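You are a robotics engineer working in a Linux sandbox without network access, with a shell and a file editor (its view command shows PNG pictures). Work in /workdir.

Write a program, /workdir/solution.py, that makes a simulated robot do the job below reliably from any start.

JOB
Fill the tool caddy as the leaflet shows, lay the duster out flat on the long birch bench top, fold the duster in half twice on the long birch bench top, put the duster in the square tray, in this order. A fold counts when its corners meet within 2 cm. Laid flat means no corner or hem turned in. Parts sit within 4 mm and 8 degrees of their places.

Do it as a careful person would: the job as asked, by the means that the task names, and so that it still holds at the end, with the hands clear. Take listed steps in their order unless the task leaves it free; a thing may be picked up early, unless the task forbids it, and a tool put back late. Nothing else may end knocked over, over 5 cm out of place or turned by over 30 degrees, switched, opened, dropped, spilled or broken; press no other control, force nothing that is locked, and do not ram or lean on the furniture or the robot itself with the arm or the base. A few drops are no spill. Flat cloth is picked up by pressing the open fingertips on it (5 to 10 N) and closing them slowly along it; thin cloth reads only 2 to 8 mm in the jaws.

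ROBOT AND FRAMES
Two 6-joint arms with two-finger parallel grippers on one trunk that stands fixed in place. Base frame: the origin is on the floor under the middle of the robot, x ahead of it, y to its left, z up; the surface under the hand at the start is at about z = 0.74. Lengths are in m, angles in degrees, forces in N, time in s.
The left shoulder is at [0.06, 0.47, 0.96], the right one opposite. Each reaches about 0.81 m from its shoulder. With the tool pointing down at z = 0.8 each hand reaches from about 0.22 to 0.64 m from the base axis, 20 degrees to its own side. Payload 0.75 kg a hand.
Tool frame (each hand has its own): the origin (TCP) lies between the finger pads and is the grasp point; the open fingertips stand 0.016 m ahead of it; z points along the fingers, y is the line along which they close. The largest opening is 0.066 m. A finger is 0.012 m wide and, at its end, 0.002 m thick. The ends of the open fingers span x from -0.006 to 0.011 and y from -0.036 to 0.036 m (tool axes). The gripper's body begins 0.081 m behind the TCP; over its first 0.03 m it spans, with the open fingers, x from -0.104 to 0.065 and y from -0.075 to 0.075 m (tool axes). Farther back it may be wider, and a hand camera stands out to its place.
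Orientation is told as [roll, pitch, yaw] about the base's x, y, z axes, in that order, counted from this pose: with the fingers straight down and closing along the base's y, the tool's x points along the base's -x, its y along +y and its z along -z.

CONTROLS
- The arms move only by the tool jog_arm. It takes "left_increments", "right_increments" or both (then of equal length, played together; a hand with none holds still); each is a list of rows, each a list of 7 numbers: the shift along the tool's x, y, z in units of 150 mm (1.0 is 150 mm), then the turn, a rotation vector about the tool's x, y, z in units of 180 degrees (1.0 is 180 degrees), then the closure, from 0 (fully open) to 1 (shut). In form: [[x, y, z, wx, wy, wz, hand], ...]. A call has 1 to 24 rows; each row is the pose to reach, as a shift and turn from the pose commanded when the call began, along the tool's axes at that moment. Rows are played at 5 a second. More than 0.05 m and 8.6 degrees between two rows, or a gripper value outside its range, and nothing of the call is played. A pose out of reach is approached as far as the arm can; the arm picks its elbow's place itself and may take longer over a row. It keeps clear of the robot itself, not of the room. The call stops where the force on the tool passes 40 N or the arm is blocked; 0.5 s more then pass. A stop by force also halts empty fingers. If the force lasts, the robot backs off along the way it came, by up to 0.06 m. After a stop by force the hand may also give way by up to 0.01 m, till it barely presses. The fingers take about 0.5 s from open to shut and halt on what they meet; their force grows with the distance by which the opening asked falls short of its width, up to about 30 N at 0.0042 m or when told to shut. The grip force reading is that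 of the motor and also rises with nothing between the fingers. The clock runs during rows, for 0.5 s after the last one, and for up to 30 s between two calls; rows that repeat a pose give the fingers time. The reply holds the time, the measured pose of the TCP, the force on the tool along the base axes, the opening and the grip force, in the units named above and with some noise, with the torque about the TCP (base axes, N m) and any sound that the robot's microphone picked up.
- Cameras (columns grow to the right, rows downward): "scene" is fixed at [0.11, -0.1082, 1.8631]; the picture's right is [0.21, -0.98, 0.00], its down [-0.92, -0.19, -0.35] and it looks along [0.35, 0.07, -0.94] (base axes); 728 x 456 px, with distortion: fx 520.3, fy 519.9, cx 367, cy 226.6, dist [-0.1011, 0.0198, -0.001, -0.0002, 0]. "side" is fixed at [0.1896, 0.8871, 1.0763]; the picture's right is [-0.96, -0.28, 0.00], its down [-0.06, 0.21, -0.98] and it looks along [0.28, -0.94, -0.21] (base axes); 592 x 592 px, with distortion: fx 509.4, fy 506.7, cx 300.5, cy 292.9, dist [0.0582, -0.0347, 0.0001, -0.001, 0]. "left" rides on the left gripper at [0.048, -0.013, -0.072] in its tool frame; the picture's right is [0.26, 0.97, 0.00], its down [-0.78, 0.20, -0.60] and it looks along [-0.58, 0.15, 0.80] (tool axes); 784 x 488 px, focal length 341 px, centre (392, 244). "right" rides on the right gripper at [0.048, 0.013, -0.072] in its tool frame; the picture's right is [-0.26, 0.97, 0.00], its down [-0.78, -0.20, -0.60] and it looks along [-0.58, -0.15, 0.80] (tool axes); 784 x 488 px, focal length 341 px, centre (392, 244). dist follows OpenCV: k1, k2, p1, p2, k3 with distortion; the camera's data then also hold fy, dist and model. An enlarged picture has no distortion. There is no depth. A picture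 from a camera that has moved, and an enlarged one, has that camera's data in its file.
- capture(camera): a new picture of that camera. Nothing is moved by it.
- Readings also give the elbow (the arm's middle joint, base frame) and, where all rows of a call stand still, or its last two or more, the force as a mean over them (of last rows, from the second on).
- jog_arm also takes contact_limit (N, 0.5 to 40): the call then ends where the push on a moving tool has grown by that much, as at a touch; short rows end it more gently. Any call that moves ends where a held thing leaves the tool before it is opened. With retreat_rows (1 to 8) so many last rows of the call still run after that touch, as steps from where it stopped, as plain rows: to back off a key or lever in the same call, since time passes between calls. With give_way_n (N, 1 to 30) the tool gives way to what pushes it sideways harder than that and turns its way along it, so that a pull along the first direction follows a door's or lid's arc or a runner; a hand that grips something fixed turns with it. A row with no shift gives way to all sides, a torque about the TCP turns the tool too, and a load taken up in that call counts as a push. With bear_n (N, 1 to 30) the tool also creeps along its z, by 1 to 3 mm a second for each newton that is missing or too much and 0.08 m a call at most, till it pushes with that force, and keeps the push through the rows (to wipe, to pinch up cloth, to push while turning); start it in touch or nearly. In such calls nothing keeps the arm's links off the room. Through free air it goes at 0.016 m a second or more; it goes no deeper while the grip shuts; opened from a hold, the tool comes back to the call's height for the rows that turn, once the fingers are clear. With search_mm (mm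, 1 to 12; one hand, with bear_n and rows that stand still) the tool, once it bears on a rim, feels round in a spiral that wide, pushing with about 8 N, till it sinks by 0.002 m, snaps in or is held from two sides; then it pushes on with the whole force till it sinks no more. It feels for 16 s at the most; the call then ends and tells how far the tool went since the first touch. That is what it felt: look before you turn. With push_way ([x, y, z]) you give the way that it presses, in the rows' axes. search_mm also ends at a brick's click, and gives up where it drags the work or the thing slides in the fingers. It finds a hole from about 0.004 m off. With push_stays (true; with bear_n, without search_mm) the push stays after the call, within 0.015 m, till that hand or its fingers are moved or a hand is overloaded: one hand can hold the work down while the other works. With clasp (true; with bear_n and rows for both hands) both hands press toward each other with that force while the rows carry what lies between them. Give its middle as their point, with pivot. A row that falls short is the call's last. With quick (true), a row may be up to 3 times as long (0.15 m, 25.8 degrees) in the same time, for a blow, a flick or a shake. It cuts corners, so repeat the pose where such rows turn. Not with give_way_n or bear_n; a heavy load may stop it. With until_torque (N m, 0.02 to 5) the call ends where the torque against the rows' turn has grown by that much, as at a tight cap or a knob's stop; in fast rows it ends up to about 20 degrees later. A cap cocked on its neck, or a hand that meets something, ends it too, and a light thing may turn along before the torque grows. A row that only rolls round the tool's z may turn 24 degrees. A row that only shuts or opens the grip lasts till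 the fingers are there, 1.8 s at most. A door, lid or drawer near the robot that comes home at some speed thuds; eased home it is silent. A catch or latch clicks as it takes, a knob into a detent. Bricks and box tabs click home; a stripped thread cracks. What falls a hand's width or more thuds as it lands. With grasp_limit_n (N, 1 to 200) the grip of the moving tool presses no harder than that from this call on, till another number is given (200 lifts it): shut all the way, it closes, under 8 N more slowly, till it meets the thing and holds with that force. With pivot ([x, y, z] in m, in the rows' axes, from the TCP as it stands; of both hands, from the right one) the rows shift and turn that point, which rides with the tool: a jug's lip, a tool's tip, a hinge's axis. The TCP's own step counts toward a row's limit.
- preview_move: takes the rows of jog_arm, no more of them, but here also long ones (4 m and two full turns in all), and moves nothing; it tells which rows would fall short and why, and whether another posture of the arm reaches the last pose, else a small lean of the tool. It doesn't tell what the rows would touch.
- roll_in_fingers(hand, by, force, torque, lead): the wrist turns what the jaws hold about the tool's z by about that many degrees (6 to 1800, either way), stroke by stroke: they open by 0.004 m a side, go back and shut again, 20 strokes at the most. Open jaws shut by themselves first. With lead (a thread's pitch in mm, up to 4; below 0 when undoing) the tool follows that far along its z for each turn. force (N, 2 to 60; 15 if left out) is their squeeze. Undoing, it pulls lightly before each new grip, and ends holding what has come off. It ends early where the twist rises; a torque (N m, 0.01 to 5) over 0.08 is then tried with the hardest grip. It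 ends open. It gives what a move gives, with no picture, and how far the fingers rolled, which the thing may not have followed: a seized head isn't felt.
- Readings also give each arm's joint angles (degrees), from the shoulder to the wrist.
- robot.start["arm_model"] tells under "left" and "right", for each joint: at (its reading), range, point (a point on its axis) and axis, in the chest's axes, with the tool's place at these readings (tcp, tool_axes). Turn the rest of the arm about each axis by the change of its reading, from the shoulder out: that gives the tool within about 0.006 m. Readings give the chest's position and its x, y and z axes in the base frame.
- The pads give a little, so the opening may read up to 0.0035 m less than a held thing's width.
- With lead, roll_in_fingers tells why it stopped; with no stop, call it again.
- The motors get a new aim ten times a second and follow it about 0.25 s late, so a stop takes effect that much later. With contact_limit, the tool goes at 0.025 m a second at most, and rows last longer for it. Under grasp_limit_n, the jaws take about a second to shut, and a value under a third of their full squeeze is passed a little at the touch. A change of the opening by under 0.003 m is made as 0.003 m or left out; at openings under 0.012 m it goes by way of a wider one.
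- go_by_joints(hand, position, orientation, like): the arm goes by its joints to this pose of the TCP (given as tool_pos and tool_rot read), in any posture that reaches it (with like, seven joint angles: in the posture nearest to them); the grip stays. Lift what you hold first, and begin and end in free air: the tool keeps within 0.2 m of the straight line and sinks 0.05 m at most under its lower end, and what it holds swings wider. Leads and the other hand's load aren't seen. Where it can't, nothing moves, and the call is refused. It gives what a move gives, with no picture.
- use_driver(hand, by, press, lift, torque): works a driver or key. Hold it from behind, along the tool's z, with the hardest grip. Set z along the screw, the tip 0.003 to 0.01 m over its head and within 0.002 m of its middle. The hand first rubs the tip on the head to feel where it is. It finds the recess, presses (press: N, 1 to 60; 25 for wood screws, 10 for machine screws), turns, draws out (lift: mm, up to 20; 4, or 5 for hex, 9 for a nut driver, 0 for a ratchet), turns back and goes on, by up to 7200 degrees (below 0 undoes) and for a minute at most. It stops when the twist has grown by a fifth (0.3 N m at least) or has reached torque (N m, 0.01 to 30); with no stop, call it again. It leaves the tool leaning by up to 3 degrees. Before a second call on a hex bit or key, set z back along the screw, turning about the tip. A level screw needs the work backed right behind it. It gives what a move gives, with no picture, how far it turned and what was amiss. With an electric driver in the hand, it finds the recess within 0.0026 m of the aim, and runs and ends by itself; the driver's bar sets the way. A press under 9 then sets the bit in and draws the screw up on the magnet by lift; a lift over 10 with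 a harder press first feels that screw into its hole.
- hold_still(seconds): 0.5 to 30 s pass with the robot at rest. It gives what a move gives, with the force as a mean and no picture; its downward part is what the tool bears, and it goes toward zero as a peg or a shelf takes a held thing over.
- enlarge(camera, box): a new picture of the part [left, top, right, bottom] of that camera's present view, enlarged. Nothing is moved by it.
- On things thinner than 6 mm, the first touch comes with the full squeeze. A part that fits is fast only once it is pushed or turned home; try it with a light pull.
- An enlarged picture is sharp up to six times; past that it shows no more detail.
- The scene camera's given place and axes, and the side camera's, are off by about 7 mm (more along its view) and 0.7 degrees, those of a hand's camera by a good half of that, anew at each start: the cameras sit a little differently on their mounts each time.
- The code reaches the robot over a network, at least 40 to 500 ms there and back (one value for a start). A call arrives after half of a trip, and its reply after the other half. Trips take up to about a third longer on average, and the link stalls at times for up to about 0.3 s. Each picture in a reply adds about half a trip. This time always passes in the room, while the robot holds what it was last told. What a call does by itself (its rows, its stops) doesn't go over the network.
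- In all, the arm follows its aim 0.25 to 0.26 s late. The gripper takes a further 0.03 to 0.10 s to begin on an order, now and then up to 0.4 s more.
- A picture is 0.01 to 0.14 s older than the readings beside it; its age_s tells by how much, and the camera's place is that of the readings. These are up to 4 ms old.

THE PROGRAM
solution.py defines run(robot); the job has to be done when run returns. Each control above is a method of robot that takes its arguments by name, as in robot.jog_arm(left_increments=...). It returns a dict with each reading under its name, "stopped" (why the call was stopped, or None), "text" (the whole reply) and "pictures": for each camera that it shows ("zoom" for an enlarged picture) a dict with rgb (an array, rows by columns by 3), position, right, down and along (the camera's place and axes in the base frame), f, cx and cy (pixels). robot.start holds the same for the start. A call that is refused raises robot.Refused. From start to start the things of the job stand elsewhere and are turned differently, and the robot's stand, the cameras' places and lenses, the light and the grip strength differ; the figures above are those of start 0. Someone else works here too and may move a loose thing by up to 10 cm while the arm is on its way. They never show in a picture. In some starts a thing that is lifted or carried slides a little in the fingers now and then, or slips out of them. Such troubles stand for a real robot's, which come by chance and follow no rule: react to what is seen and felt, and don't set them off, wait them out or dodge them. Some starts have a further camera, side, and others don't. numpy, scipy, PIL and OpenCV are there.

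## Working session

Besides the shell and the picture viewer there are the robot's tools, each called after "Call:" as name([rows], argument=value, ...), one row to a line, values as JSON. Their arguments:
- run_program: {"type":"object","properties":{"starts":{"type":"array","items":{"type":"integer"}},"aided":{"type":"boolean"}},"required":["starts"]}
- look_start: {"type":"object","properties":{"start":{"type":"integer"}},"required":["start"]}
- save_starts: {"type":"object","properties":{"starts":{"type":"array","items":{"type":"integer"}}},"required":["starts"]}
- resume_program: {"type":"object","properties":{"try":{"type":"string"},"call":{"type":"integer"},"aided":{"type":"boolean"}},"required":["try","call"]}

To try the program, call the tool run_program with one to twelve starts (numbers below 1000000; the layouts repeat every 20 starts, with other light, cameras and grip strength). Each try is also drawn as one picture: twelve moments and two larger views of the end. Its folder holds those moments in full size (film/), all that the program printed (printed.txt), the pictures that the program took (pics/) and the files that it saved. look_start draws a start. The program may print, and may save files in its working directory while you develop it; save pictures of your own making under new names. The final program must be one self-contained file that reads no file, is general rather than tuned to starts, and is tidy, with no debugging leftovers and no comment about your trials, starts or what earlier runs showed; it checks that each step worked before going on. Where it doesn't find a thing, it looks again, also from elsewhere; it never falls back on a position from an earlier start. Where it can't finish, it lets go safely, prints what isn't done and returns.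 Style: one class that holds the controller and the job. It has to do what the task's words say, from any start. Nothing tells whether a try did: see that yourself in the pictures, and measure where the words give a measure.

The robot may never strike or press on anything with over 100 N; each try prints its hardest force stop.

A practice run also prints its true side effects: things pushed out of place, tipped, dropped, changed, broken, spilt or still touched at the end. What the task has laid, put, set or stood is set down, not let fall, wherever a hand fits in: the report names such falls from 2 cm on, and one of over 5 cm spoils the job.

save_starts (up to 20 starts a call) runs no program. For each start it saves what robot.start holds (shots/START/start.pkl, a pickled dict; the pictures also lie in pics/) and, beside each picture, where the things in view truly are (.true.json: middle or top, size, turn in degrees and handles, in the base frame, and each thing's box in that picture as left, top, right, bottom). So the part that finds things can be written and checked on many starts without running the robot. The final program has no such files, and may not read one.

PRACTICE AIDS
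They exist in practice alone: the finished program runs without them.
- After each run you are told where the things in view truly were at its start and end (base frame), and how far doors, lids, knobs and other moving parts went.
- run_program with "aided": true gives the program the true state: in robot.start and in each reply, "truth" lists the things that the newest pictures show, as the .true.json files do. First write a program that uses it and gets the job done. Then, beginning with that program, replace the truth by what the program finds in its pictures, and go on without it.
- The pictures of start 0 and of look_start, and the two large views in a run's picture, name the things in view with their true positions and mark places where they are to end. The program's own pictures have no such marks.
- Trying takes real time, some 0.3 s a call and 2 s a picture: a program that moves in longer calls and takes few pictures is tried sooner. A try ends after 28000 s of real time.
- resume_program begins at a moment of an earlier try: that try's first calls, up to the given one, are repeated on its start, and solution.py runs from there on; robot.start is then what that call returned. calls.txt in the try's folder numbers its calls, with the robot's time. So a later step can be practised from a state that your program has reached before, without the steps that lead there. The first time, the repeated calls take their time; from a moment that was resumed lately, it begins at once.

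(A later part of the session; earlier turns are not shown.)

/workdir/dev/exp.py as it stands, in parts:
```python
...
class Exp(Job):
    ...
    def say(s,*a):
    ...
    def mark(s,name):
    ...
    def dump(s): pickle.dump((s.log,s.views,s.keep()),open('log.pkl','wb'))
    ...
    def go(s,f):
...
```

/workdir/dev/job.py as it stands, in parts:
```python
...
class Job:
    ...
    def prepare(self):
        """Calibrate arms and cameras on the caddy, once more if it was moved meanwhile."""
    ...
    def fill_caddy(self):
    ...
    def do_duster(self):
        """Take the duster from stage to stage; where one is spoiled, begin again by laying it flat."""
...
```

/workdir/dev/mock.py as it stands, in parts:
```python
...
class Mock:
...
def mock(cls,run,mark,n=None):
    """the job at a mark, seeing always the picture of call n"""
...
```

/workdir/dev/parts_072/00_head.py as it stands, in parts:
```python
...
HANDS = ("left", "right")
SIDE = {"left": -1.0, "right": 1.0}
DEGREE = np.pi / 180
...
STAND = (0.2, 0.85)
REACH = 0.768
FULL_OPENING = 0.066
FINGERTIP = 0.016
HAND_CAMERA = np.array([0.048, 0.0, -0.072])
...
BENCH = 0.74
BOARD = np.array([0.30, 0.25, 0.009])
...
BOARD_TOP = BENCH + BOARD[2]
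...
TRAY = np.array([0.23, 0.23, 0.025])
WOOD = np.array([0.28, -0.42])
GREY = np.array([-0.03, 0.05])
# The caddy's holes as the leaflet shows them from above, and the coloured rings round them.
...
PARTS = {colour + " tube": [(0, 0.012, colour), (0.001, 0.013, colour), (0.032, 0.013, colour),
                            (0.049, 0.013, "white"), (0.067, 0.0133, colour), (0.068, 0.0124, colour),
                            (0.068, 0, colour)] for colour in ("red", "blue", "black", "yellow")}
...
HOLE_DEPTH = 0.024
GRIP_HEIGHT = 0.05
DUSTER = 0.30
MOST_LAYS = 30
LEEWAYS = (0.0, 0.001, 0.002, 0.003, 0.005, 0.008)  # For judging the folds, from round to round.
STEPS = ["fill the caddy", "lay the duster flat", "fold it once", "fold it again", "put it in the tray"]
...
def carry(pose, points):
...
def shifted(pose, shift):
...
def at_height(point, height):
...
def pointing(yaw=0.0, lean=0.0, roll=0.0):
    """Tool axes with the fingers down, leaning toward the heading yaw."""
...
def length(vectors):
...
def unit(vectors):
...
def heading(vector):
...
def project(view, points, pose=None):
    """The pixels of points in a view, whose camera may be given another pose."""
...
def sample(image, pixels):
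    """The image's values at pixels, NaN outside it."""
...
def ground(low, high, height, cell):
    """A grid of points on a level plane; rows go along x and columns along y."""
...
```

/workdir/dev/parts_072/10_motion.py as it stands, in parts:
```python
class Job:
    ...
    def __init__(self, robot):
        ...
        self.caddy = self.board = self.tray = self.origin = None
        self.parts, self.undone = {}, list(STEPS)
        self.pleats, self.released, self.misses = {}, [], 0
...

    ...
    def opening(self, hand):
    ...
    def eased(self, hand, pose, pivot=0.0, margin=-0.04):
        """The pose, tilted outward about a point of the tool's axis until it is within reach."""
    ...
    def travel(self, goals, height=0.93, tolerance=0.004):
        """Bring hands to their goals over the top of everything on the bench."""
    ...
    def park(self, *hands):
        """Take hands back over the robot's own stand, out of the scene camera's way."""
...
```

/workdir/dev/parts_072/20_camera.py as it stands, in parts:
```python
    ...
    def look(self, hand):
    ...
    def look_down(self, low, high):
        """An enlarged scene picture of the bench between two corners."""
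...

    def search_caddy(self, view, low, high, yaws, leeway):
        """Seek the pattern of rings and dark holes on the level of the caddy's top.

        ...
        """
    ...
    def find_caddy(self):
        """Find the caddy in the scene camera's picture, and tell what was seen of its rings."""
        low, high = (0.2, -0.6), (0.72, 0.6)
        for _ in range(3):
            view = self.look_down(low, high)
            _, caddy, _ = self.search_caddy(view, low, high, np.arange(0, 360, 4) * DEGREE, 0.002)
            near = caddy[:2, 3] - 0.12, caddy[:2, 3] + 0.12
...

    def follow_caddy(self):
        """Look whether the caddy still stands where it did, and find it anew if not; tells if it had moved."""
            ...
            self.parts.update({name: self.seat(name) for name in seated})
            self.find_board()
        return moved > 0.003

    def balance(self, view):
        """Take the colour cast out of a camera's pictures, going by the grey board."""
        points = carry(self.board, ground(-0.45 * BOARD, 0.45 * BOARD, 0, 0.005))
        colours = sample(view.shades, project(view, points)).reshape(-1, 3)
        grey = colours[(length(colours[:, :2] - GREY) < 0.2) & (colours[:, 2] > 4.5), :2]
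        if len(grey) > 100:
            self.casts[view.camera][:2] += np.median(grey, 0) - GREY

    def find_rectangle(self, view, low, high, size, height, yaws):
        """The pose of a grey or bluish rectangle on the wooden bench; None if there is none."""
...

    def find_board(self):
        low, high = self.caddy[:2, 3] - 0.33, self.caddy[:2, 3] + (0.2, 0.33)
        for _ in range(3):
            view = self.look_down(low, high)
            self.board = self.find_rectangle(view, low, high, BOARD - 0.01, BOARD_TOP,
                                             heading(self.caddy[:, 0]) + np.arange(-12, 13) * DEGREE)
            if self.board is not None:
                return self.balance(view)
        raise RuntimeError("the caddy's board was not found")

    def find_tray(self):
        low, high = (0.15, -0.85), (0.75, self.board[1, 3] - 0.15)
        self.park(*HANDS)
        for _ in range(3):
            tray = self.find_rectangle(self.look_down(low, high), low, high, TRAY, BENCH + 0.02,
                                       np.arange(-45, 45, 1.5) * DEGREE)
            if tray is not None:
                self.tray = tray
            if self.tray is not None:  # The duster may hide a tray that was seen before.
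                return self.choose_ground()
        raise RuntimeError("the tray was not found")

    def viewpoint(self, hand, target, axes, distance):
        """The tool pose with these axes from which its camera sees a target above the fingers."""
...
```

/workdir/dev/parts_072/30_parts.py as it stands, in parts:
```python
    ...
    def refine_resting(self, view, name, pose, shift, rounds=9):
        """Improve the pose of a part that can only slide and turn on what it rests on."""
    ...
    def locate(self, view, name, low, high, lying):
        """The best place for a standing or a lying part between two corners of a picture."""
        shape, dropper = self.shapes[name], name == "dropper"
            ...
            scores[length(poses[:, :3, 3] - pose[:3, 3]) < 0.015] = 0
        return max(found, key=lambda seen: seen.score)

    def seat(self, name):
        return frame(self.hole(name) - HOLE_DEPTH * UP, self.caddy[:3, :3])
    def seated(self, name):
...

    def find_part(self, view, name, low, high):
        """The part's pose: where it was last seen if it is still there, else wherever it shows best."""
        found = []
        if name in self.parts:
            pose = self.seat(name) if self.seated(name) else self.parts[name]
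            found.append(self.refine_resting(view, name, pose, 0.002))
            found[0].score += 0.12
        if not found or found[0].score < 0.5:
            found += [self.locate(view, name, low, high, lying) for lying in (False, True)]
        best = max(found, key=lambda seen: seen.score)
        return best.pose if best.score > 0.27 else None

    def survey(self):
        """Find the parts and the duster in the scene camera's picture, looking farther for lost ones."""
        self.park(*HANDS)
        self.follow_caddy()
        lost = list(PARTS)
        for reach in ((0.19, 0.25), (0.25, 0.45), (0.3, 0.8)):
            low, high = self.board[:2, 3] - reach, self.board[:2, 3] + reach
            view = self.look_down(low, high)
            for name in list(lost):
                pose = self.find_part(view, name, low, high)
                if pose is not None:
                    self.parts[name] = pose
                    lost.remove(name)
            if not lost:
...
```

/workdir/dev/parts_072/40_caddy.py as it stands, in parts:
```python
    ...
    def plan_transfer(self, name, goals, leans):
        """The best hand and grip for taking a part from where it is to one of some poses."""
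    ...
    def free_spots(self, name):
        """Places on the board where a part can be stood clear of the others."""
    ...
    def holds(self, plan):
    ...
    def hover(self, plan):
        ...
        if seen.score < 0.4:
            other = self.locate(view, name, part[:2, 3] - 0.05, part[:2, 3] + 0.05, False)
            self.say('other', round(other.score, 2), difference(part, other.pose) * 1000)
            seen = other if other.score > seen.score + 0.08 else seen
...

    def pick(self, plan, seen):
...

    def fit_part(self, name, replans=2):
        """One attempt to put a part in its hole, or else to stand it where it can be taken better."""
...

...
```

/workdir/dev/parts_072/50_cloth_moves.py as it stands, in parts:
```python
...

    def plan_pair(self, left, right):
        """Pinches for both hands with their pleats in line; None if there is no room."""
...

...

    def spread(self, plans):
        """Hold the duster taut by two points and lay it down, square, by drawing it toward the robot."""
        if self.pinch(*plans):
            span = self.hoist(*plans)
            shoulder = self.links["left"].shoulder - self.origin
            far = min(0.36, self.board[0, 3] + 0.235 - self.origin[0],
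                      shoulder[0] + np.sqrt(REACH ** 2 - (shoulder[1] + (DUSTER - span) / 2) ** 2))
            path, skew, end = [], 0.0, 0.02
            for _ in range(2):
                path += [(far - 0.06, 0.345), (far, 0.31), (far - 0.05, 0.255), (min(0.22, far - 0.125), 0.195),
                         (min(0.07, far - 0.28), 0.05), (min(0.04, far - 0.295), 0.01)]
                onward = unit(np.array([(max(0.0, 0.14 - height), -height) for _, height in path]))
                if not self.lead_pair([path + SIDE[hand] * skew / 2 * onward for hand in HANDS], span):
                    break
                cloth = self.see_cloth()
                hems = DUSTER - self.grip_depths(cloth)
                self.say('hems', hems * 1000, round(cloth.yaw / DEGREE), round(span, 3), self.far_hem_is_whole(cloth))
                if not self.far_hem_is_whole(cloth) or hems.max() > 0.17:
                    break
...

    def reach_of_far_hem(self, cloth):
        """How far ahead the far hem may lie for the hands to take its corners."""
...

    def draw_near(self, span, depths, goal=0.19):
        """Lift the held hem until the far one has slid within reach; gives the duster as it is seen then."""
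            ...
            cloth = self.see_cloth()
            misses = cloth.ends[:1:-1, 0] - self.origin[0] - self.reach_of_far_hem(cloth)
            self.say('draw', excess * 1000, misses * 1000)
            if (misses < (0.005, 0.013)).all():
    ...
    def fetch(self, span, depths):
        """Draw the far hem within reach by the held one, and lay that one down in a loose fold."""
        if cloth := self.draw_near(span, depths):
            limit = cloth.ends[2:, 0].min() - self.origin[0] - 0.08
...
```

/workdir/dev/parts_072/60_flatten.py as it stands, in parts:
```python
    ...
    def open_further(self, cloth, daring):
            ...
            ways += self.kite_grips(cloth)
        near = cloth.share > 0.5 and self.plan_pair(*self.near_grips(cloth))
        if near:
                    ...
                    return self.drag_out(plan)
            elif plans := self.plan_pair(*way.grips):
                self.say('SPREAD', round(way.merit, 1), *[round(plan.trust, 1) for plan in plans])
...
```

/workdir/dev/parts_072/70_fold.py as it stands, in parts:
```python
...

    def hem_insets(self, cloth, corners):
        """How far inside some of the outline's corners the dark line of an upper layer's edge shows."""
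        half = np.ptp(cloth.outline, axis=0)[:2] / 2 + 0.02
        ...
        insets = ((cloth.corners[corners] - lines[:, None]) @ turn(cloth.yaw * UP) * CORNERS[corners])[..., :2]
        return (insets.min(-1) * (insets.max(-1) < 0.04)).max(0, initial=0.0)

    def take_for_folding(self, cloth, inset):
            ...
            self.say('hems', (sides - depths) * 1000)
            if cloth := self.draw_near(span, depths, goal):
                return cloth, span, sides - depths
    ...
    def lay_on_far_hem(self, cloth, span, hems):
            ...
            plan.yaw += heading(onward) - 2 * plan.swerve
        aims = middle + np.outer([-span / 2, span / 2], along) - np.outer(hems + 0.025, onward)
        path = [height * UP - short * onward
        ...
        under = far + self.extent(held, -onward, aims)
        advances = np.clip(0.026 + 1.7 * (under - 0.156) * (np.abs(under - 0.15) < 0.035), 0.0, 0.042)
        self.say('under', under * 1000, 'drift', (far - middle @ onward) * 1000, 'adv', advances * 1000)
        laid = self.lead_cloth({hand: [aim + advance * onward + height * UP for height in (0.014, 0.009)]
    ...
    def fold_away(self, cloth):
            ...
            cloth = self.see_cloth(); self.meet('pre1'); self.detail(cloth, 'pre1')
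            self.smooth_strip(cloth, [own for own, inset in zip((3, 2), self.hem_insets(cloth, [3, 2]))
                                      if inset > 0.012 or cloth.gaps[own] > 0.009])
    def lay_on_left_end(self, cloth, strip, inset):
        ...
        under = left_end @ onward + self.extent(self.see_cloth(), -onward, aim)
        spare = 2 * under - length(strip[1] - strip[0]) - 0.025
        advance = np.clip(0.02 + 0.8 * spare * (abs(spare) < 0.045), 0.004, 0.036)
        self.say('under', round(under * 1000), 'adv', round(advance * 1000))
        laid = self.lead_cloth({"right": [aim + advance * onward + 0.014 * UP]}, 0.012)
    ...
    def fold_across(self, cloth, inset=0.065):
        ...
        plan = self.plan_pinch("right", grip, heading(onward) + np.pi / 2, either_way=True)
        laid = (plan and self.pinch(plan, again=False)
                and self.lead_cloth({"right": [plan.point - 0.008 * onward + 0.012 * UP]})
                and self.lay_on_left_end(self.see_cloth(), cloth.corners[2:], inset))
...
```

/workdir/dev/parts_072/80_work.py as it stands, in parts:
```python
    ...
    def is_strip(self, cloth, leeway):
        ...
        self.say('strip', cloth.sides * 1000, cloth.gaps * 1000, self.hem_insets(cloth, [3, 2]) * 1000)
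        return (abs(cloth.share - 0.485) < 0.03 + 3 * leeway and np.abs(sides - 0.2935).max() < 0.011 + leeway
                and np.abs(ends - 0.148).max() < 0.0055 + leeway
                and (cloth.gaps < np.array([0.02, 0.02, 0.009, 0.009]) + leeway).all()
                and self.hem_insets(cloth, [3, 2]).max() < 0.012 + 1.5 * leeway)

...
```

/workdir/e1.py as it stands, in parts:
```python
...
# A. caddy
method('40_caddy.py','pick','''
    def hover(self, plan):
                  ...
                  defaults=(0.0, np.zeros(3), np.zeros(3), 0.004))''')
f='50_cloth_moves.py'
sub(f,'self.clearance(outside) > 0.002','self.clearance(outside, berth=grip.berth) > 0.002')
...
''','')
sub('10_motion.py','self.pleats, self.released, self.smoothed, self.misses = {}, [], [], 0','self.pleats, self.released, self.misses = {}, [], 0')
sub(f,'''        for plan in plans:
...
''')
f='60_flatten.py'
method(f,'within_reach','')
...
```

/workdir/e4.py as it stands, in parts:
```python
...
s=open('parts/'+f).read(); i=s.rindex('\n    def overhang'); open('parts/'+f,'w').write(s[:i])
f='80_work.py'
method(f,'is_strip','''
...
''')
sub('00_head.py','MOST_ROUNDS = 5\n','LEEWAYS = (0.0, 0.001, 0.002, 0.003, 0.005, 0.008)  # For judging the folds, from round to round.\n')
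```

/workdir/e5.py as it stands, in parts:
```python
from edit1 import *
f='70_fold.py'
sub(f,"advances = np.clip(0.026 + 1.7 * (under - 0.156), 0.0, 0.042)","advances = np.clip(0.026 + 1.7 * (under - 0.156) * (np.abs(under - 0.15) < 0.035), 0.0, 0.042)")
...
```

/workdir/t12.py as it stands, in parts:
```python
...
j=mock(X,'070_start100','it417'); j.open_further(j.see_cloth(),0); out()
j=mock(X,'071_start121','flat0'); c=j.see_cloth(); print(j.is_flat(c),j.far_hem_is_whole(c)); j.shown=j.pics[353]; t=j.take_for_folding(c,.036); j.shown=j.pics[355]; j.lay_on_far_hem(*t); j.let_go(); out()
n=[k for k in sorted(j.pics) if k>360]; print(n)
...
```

```bash
cd /workdir && cat > ed73.py <<'E'
from edit1 import *
# --- head
sub('00_head.py','GREY = np.array([-0.03, 0.05])','GREY = np.array([-0.03, 0.05, 5.02])')
sub('00_head.py','REACH = 0.768\n','REACH = 0.768\nPINCH_REACH = 0.68\n')
sub('00_head.py','GRIP_HEIGHT = 0.05\n','GRIP_HEIGHT = 0.05\nLEANS = (-65, -55, -45, 0, 20, 45, 55, 65)\n')
sub('00_head.py','MOST_LAYS = 30\n','STAGGER = 0.008  # The first fold is laid so far to the left, as the second one pushes its inner layer out.\nMOST_LAYS = 30\n')
sub('10_motion.py','self.parts, self.undone = {}, list(STEPS)','self.parts, self.letdowns, self.undone = {}, [], list(STEPS)')
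# --- camera
method('20_camera.py','balance','''
    def balance(self, view):
        """Take the colour cast out of a camera's pictures, and the scene's dimness, going by the grey board."""
        points = carry(self.board, ground(-0.45 * BOARD, 0.45 * BOARD, 0, 0.005))
        colours = sample(view.shades, project(view, points)).reshape(-1, 3)
        grey = colours[(length(colours[:, :2] - GREY[:2]) < 0.2) & (colours[:, 2] > 4.4)]
        if len(grey) > 100:
            self.casts[view.camera] += (np.median(grey, 0) - GREY) * (1, 1, view.camera == "scene")
''')
sub('20_camera.py','    def search_caddy(','''    def sights(self, low, high, growth=0.0):
        """Pictures of a growing part of the bench, with its corners: three from above, then one from each hand."""
        middle = at_height(np.add(low, high) / 2, BENCH)
        for more in (0, growth, 3 * growth):
            corners = np.maximum(np.subtract(low, more), (STAND[0] + 0.05 if growth else 0, -1)), np.add(high, more)
            yield self.look_down(*corners), *corners
        for hand in HANDS:
            pose = self.viewpoint(hand, middle, pointing(self.outward(hand, middle), 15 * DEGREE), 0.38)
            self.travel({hand: self.eased(hand, pose)}, 0.97, 0.03)
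            view = self.look(hand)
            self.park(hand)
            yield view, *corners

    def search_caddy(''')
sub('20_camera.py','''        low, high = (0.2, -0.6), (0.72, 0.6)
        for _ in range(3):
            view = self.look_down(low, high)
            _, caddy, _ = self.search_caddy(view, low, high, np.arange(0, 360, 4) * DEGREE, 0.002)''','''        for sight in self.sights((0.2, -0.6), (0.72, 0.6)):
            _, caddy, _ = self.search_caddy(*sight, np.arange(0, 360, 4) * DEGREE, 0.002)''')
method('20_camera.py','find_board','''
    def find_board(self):
        for view, *corners in self.sights(self.caddy[:2, 3] - 0.33, self.caddy[:2, 3] + (0.2, 0.33)):
            self.board = self.find_rectangle(view, *corners, BOARD - 0.01, BOARD_TOP,
                                             heading(self.caddy[:, 0]) + np.arange(-12, 13) * DEGREE)
            if self.board is not None:
                return self.balance(view)
        raise RuntimeError("the caddy's board was not found")
''')
method('20_camera.py','find_tray','''
    def find_tray(self):
        self.park(*HANDS)
        for sight in self.sights((0.15, -0.85), (0.75, self.board[1, 3] - 0.15)):
            tray = self.find_rectangle(*sight, TRAY, BENCH + 0.02, np.arange(-45, 45, 1.5) * DEGREE)
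            if tray is not None:
                self.tray = tray
            if self.tray is not None:  # The duster may hide a tray that was seen before.
                return self.choose_ground()
        raise RuntimeError("the tray was not found")
''')
# --- parts
sub('30_parts.py','"""The best place for a standing or a lying part between two corners of a picture."""','"""The best places for a standing or a lying part between two corners of a picture."""')
sub('30_parts.py','        return max(found, key=lambda seen: seen.score)\n\n    def seat','        return found\n\n    def seat')
method('30_parts.py','find_part','''
    def find_part(self, view, name, low, high):
        """The part's pose: where it was last seen if it is still there, else wherever it shows best."""
        found = []
        if name in self.parts:
            pose = self.seat(name) if self.seated(name) else self.parts[name]
            found.append(self.refine_resting(view, name, pose, 0.002))
            found[0].score += 0.12
        if not found or found[0].score < 0.5:
            found += self.locate(view, name, low, high, False) + self.locate(view, name, low, high, True)
        ranks = [(seen.score - 0.1 * sum(length(seen.pose[:3, 3] - spot) < 0.03 for spot in self.letdowns), seen.pose)
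                 for seen in found if seen.score > 0.27]
        return max(ranks, key=lambda rank: rank[0])[1] if ranks else None
''')
method('30_parts.py','survey','''
    def survey(self):
        """Find the parts round the board, looking farther and from elsewhere for lost ones."""
        self.park(*HANDS)
        self.follow_caddy()
        found, reach = {}, (0.19, 0.25)
        for view, *corners in self.sights(self.board[:2, 3] - reach, self.board[:2, 3] + reach, 0.07):
            poses = {name: self.find_part(view, name, *corners) for name in PARTS if name not in found}
            found.update({name: pose for name, pose in poses.items() if pose is not None})
            if len(found) == len(PARTS):
                break
        self.parts = found
''')
# --- caddy
sub('40_caddy.py','''            other = self.locate(view, name, part[:2, 3] - 0.05, part[:2, 3] + 0.05, False)
''','''            other = max(self.locate(view, name, part[:2, 3] - 0.05, part[:2, 3] + 0.05, False),
                        key=lambda other: other.score)
''')
method('40_caddy.py','fit_part','''
    def plan_aside(self, name):
        """A plan to stand the part where it can be taken better, or else a part that is in its way."""
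        here = self.parts[name][:3, 3]
        apart = {other: length(pose[:3, 3] - here) for other, pose in self.parts.items() if not self.seated(other)}
        plans = (self.plan_transfer(other, [spot for spot in self.free_spots(other)
                                            if other == name or length(spot[:3, 3] - here) > 0.08], LEANS)
                 for other in sorted(apart, key=apart.get) if apart[other] < 0.07)
        return next(filter(None, plans), None)

    def fit_part(self, name, replans=2):
        """One attempt to put a part in its hole, or else to make that easier."""
        direct = self.parts[name][2, 2] > 0.7 and self.plan_transfer(name, [self.seat(name)], range(0, 33, 4))
        plan = direct or self.plan_aside(name)
        self.say('plan', name, bool(direct), plan and (plan.name, plan.hand, round(plan.cost, 1)))
        if plan is None:
            return self.letdowns.append(self.parts.pop(name)[:3, 3])
        self.park(*set(HANDS) - {plan.hand})
        seen = self.hover(plan)
        if seen is None:
            self.letdowns.append(self.parts.pop(plan.name)[:3, 3])
        elif length(seen[:3, 3] - self.parts[plan.name][:3, 3]) > 0.012:
            self.parts[plan.name] = seen
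            if replans:
                return self.fit_part(name, replans - 1)
        elif self.pick(plan, seen):
            if not direct:
                self.stand(plan)
            elif not self.insert(plan) and self.holds(plan):
                plan.goal = self.parts[name]
                self.stand(plan)
            self.parts[plan.name] = plan.goal
        self.release(plan)
''')
# --- cloth moves
method('50_cloth_moves.py','plan_pair','''
    def plan_pair(self, left, right, insets=(0.0,)):
        """Pinches for both hands with their pleats in line, moved inward by the first insets that give room."""
        along, plans = unit(right.point - left.point), [None]
        for hand, grip in zip(HANDS, (left, right)):
            options = (self.plan_pinch(hand, grip._replace(point=grip.point - SIDE[hand] * inset * along),
                                       heading(along), plans[-1]) for inset in insets)
            plans.append(next(filter(None, options), None))
            if plans[-1] is None:
                return None
        return plans[1:]
''')
method('50_cloth_moves.py','spread','''
    def spread(self, plans):
        """Hold the duster by two points and lay it down, square and taut, by drawing it toward the robot."""
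        if self.pinch(*plans):
            span = self.hoist(*plans)
            shoulder = self.links["left"].shoulder - self.origin
            far = min(0.36, self.board[0, 3] + 0.235 - self.origin[0],
                      shoulder[0] + np.sqrt(REACH ** 2 - (shoulder[1] + (DUSTER - span) / 2) ** 2))
            end = max(far - 0.335, -0.025)
            if self.lead_pair([(far - 0.06, 0.345), (far, 0.31), (far - 0.05, 0.255), (far - 0.135, 0.195),
                               (end + 0.025, 0.05), (end, 0.01)], span):
                cloth = self.see_cloth()
                depths = self.grip_depths(cloth)
                self.say('hems', (DUSTER - depths) * 1000, round(cloth.yaw / DEGREE), round(span, 3), self.far_hem_is_whole(cloth))
                if self.far_hem_is_whole(cloth) and 0.13 < depths.min() < 0.235:
                    return self.fetch(span, depths)
        self.let_go()
''')
method('50_cloth_moves.py','reach_of_far_hem','''
    def reach_of_far_hem(self, cloth, spare):
        """How far ahead the far hem may lie for the left hand to get at its corner with some reach to spare."""
        shoulder = self.links["left"].shoulder
        square = (PINCH_REACH - spare) ** 2 - (shoulder[1] - cloth.ends[3, 1] + 0.016) ** 2
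        return np.clip(shoulder[0] + np.sqrt(max(square, 0.0)) - self.origin[0], 0.145 - 2 * spare, 0.19 - spare)
''')
method('50_cloth_moves.py','draw_near','''
    def draw_near(self, span, depths, spare=0.0, goal=0.18):
        """Lift the held hem until the far one has slid within reach; gives the duster as it is seen then."""
        excess = np.minimum(depths - goal - 0.01, 0.1)
        for _ in range(4):
            if not self.lead_pair([[(-0.01 - min(more, 0.0), np.clip(more / 0.7, 0.012, 0.23))]
                                   for more in excess], span):
                return None
            cloth = self.see_cloth()
            misses = cloth.ends[:1:-1, 0] - self.origin[0] - self.reach_of_far_hem(cloth, spare)
            self.say('draw', excess * 1000, misses * 1000)
            if (misses < (0.005, 0.013)).all():
                break
            excess += 0.85 * misses
        return cloth
''')
sub('50_cloth_moves.py','if cloth := self.draw_near(span, depths):','if cloth := self.draw_near(span, depths, 0.015):')
# --- flatten
sub('60_flatten.py','near = cloth.share > 0.5 and self.plan_pair(*self.near_grips(cloth))','near = cloth.share > 0.5 and self.plan_pair(*self.near_grips(cloth), INSETS)')
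sub('60_flatten.py','elif plans := self.plan_pair(*way.grips):','elif plans := self.plan_pair(*way.grips, INSETS):')
sub('00_head.py','MOST_LAYS = 30\n','INSETS = (0.0, 0.01, -0.007, 0.02, 0.032)  # By how much a grip may be moved along a hem to find room.\nMOST_LAYS = 30\n')
# --- fold
sub('70_fold.py','''    def hem_insets(self, cloth, corners):
        """How far inside some of the outline's corners the dark line of an upper layer's edge shows."""''','''    def hem_insets(self, cloth, corners, aside=0.0):
        """How far inside some corners the dark line of an upper layer's edge shows, less `aside` at the sides."""''')
sub('70_fold.py','return (insets.min(-1) * (insets.max(-1) < 0.04)).max(0, initial=0.0)','return ((insets - (0, aside)).min(-1) * (insets.max(-1) < 0.04)).max(0, initial=0.0)')
sub('70_fold.py','self.reach_of_far_hem(cloth)\n','self.reach_of_far_hem(cloth, 0.0)\n')
sub('70_fold.py','if cloth := self.draw_near(span, depths, goal):','if (sides - depths).max() < 0.024 and (cloth := self.draw_near(span, depths, goal=goal)):')
sub('70_fold.py','np.outer([-span / 2, span / 2], along) - np.outer(hems + 0.025, onward)','np.outer([-span / 2 - STAGGER, span / 2 - STAGGER], along) - np.outer(hems + 0.025, onward)')
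sub('70_fold.py','''        advances = np.clip(0.026 + 1.7 * (under - 0.156) * (np.abs(under - 0.15) < 0.035), 0.0, 0.042)
''','''        spare = (under - DUSTER / 2) * (np.abs(under - DUSTER / 2) < 0.035)
        advances = np.clip((0.022, 0.018) + 0.8 * spare + 0.65 * spare.mean(), 0.0, 0.044)
''')
sub('70_fold.py','zip((3, 2), self.hem_insets(cloth, [3, 2]))','zip((3, 2), self.hem_insets(cloth, [3, 2], 0.004))')
sub('70_fold.py','''        spare = 2 * under - length(strip[1] - strip[0]) - 0.025
        advance = np.clip(0.02 + 0.8 * spare * (abs(spare) < 0.045), 0.004, 0.036)
''','''        spare = under - DUSTER / 2
        advance = np.clip(0.015 + 1.5 * spare * (abs(spare) < 0.03), 0.006, 0.04)
''')
sub('70_fold.py','laid = (plan and self.pinch(plan, again=False)\n','laid = (plan and self.pinch(plan, again=False) and self.opening("right") < 0.006\n')
sub('80_work.py','np.abs(sides - 0.2935).max() < 0.011 + leeway','np.abs(sides - 0.296).max() < 0.013 + leeway')
sub('80_work.py','and self.hem_insets(cloth, [3, 2]).max() <','and self.hem_insets(cloth, [3, 2], 0.004).max() <')
E
python ed73.py && cat > build.py <<'E'
# build.py [final]: joins parts/*.py into dev/job.py (and, without the debug calls, into solution.py with "final")
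import ast,glob,sys
src='\n'.join(open(f).read().rstrip('\n')+'\n' for f in sorted(glob.glob('/workdir/parts/*.py')))
src=src.replace('\n\n\n\n','\n\n\n')
compile(src,'job.py','exec')
open('/workdir/dev/job.py','w').write(src)
DEBUG={'say','check','side','pinched','tails','mark','meet','detail','under'}
L=src.split('\n')
cuts=[n for n in ast.walk(ast.parse(src)) if isinstance(n,ast.Expr) and isinstance(n.value,ast.Call) and isinstance(n.value.func,ast.Attribute) and n.value.func.attr in DEBUG and getattr(n.value.func.value,'id','')=='self']
for n in sorted(cuts,key=lambda n:(-n.lineno,-n.col_offset)):
    assert n.lineno==n.end_lineno
    l=L[n.lineno-1]; a,b=l[:n.col_offset],l[n.end_col_offset:]; assert not b.strip(),l
    L[n.lineno-1]=a[:-2] if a.endswith('; ') else None
    assert a.endswith('; ') or not a.strip()
out='\n'.join(l for l in L if l is not None).replace('\n\n\n    # ----','\n\n    # ----')
compile(out,'final.py','exec'); open('/workdir/dev/final.py','w').write(out)
if 'final' in sys.argv: open('/workdir/solution.py','w').write(out)
print(len(src.splitlines()),'lines',len(out.splitlines()),'final;',sum(len(l)>120 for l in out.split('\n')),'over 120')
E
python build.py && python t12.py 2>&1 | tail -60 | cut -c1-140
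```

```text
1870 lines 1831 final; 1 over 120
[1 7s 1r] FETCH 1.3
[8 36s 1r] pinch left corner 2 25 lean 14/-15 w 1.8
[8 36s 1r] pinch right corner 3 62 lean 2/0 w 1.8
[9 38s 1r] draw [54.6  8.8] [121.6  82.9]
[10 42s 1r] draw [158.   79.2] [121.6  82.9]
[11 45s 1r] draw [261.3 149.7] [121.6  82.9]
[12 45s 1r] draw [364.6 220.1] [121.6  82.9]

True True
Traceback (most recent call last):
  File "/workdir/t12.py", line 7, in <module>
    j=mock(X,'071_start121','flat0'); c=j.see_cloth(); print(j.is_flat(c),j.far_hem_is_whole(c)); j.shown=j.pics[353]; t=j.take_for_folding(
                                                                                                                                            
TypeError: job.Job.lay_on_far_hem() argument after * must be an iterable, not NoneType
```

```bash
cd /workdir && cat >> dev/mock.py <<'E'
Mock.capture=lambda m,camera: dict(m.s,pictures=m.start['pictures'])
E
sed -i 's/j.shown=j.pics\[353\]; t=j.take_for_folding(c,.036)/t=j.take_for_folding(c,.036)/' t12.py && cat >> t12.py <<'E'
j=mock(X,'072_start142','cal',42); j.letdowns=[]; j.follow_caddy=lambda:None; v=j.shown; j.balance(v); v.shades=v.shades-j.casts['scene']; j.survey(); out()
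print([(s[0].camera,s[0].pose[:3,3]*1000,s[1].round(2).tolist()) for s in j.sights(j.board[:2,3]-(.19,.25),j.board[:2,3]+(.19,.25),.07)])
j.parts['black tube']=shifted(j.parts['punch'],[0,.024,0]); j.parts['red tube']=shifted(j.parts['punch'],[0,-.024,0]); j.parts['yellow tube']=shifted(j.parts['punch'],[-.024,0,0]); j.fit_part('punch'); out(); print(j.letdowns)
E
python t12.py 2>&1 | tail -52 | cut -c1-170
```

```text
[15 57s 1r] under [296.5 299.6] drift [-5. -5.] adv [22. 18.]
[16 58s 1r] fold1 l tip [298.  26.  13.] corner [ 11. -10. -12.] r tip [304. 265.   6.] corner [ 7. 43. -5.]
[16 58s 1r] under2 [296.5 299.6]

[361, 375, 376, 392, 393, 410, 411, 430, 431, 448, 449, 450, 451, 452, 458, 466, 467, 476, 477, 478, 479, 480, 492, 493, 494, 495, 496, 508, 509, 529, 530, 541, 542]
[20 76s 2r] strip [295.8 144.8 293.2 150. ] [3.3 8.7 2.9 4.3] [ 3.7 10.1]

[20 76s 2r] room 31 42 [ 0.  -5.6 -0. ] 1
[25 87s 2r] pinch right corner 3 78 lean 3/-180 w 1.8
[26 87s 2r] hem 8 293
[30 94s 2r] under 293 adv 15
[31 95s 2r] fold2 r tip [84. 26. 11.] corner [-62. -11. -10.]
[31 95s 2r] under2 292.93394780019497

None
 3 132 lean 0/-180 w 1.8
[53 148s 4r] packet [150.2 152.9 151.4 151.2] [4.9 3.4 4.9 4. ] [9.2]
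[58 158s 4r] pinch right corner 3 132 lean 0/-180 w 1.8
[64 171s 5r] packet [150.2 152.9 151.4 151.2] [4.9 3.4 4.9 4. ] [9.2]
[69 181s 5r] pinch right corner 3 132 lean 0/-180 w 1.8
[75 194s 5r] packet [150.2 152.9 151.4 151.2] [4.9 3.4 4.9 4. ] [9.2]
[80 204s 5r] pinch right corner 3 132 lean 0/-180 w 1.8
[86 217s 5r] packet [150.2 152.9 151.4 151.2] [4.9 3.4 4.9 4. ] [9.2]
[86 217s 5r] FAIL put_away

the duster did not come out flat
[1 7s 0r] SLIDE 57
[8 29s 1r] SMOOTH 1 2
[12 40s 1r] SMOOTH 0 3
[17 54s 1r] SMOOTH 1 1
[19 60s 3r] SPREAD 1.8 0.8 0.0
[26 86s 3r] pinch left corner 0 41 lean 35/-30 w 1.8
[26 86s 3r] pinch right corner 1 31 lean 35/45 w 1.8
[33 108s 3r] hems [67.3 63.2] -1 0.266 True
[34 110s 3r] draw [42.7 46.8] [88.6 93.4]
[35 114s 3r] draw [117.9 126.2] [88.6 93.4]
[36 116s 4r] draw [193.2 205.5] [88.6 93.4]
[37 116s 4r] draw [268.5 284.9] [88.6 93.4]

[1 7s 0r] SPREAD 1.6 0.0 0.9
[8 33s 0r] pinch left corner 2 144 lean 28/-15 w 1.8
[8 33s 0r] pinch right corner 1 149 lean 14/0 w 1.8
[15 56s 1r] hems [253.5 154.1] 22 0.266 False

Traceback (most recent call last):
  File "/workdir/t12.py", line 28, in <module>
    j=mock(X,'072_start142','cal',42); j.letdowns=[]; j.follow_caddy=lambda:None; v=j.shown; j.balance(v); v.shades=v.shades-j.casts['scene']; j.survey(); out()
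                                                                                                                                               ~~~~~~~~^^
  File "/workdir/dev/exp.py", line 57, in survey
    T=parts_of(s.all,s.fix); s.say('survey',*[f"{n[:3]}:"+('LOST' if n not in s.parts else 'IN' if s.seated(n) else ('lie' if s.parts[n][2,2]<.7 else '')+(f"{length(carry
                                                                                                                                                                          
KeyError: 'tool caddy'
```

```bash
cd /workdir && (head -4 t12.py; tail -3 t12.py | sed 's/j.survey(); out()/Job.survey(j); print({n:p[:3,3]*1000 for n,p in j.parts.items()})/') > t12b.py && python t12b.py 2>&1 | tail -22 | cut -c1-420
```

```text
{'red tube': array([343.8, 181.4, 748.9]), 'blue tube': array([428.8,  -9. , 753.1]), 'black tube': array([403.4,  81.2, 749. ]), 'yellow tube': array([319.4, 117.2, 749. ]), 'dropper': array([372.2,  27.1, 749. ]), 'punch': array([380.4, 133.3, 749. ])}
[('scene', array([ 103.6,  152.4, 1842.3]), [0.25, -0.12]), ('scene', array([ 103.6,  152.4, 1842.3]), [0.25, -0.19]), ('scene', array([ 103.6,  152.4, 1842.3]), [0.25, -0.33]), ('left', array([ 352.8,  214.7, 1064.8]), [0.25, -0.33]), ('right', array([ 284.2,  -82.3, 1079.6]), [0.25, -0.33])]
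Traceback (most recent call last):
  File "/workdir/t12b.py", line 7, in <module>
    j.parts['black tube']=shifted(j.parts['punch'],[0,.024,0]); j.parts['red tube']=shifted(j.parts['punch'],[0,-.024,0]); j.parts['yellow tube']=shifted(j.parts['punch'],[-.024,0,0]); j.fit_part('punch'); out(); print(j.letdowns)
                                                                                                                                                                                                              ^^^
NameError: name 'out' is not defined. Did you mean: 'oct'?
```

```bash
cd /workdir && cut -c1-150 /tmp/mock/out.txt | tail -5; cat > solution.py <<'E'
import sys,os; sys.path.insert(0,'/workdir/dev')
from exp import *
import job
job.LEEWAYS=(.003,)*9
class Late(Exception): pass
class X(Exp):
    def late(s): return time.time()-s.t0>3300 or os.path.exists('/workdir/v/stop')
    def find_tray(s):
        if s.late() and not s.folding: raise Late()
        return super().find_tray()
    folding=False
    def flatten(s):
        s.folding=False; c=super().flatten(); s.folding=not s.late(); return c
def main(s):
    s.prepare(); s.fill_caddy(); s.mark('caddy')
    while True:
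        try: s.do_duster(); s.say('DONE'); s.released=[Record(point=c,trust=0.) for c in s.see_cloth(s.tray[:3,3]).corners[:3]]
        except RuntimeError as e: s.say('TROUBLE',repr(e)); s.let_go()
        except Late: return
        s.dump()
def run(robot): X(robot).go(main)
E
rm -f v/stop
```

```text
[7 16s 13r] plan punch False ('red tube', 'left', np.float64(2.2))
[13 25s 13r] hover red tube 0.04 [0.6 1.5 0.  0.  0.  0. ]
[13 25s 13r] other 0.06 [ 51.2 -15.6   0.    0.    0.    0. ]
```

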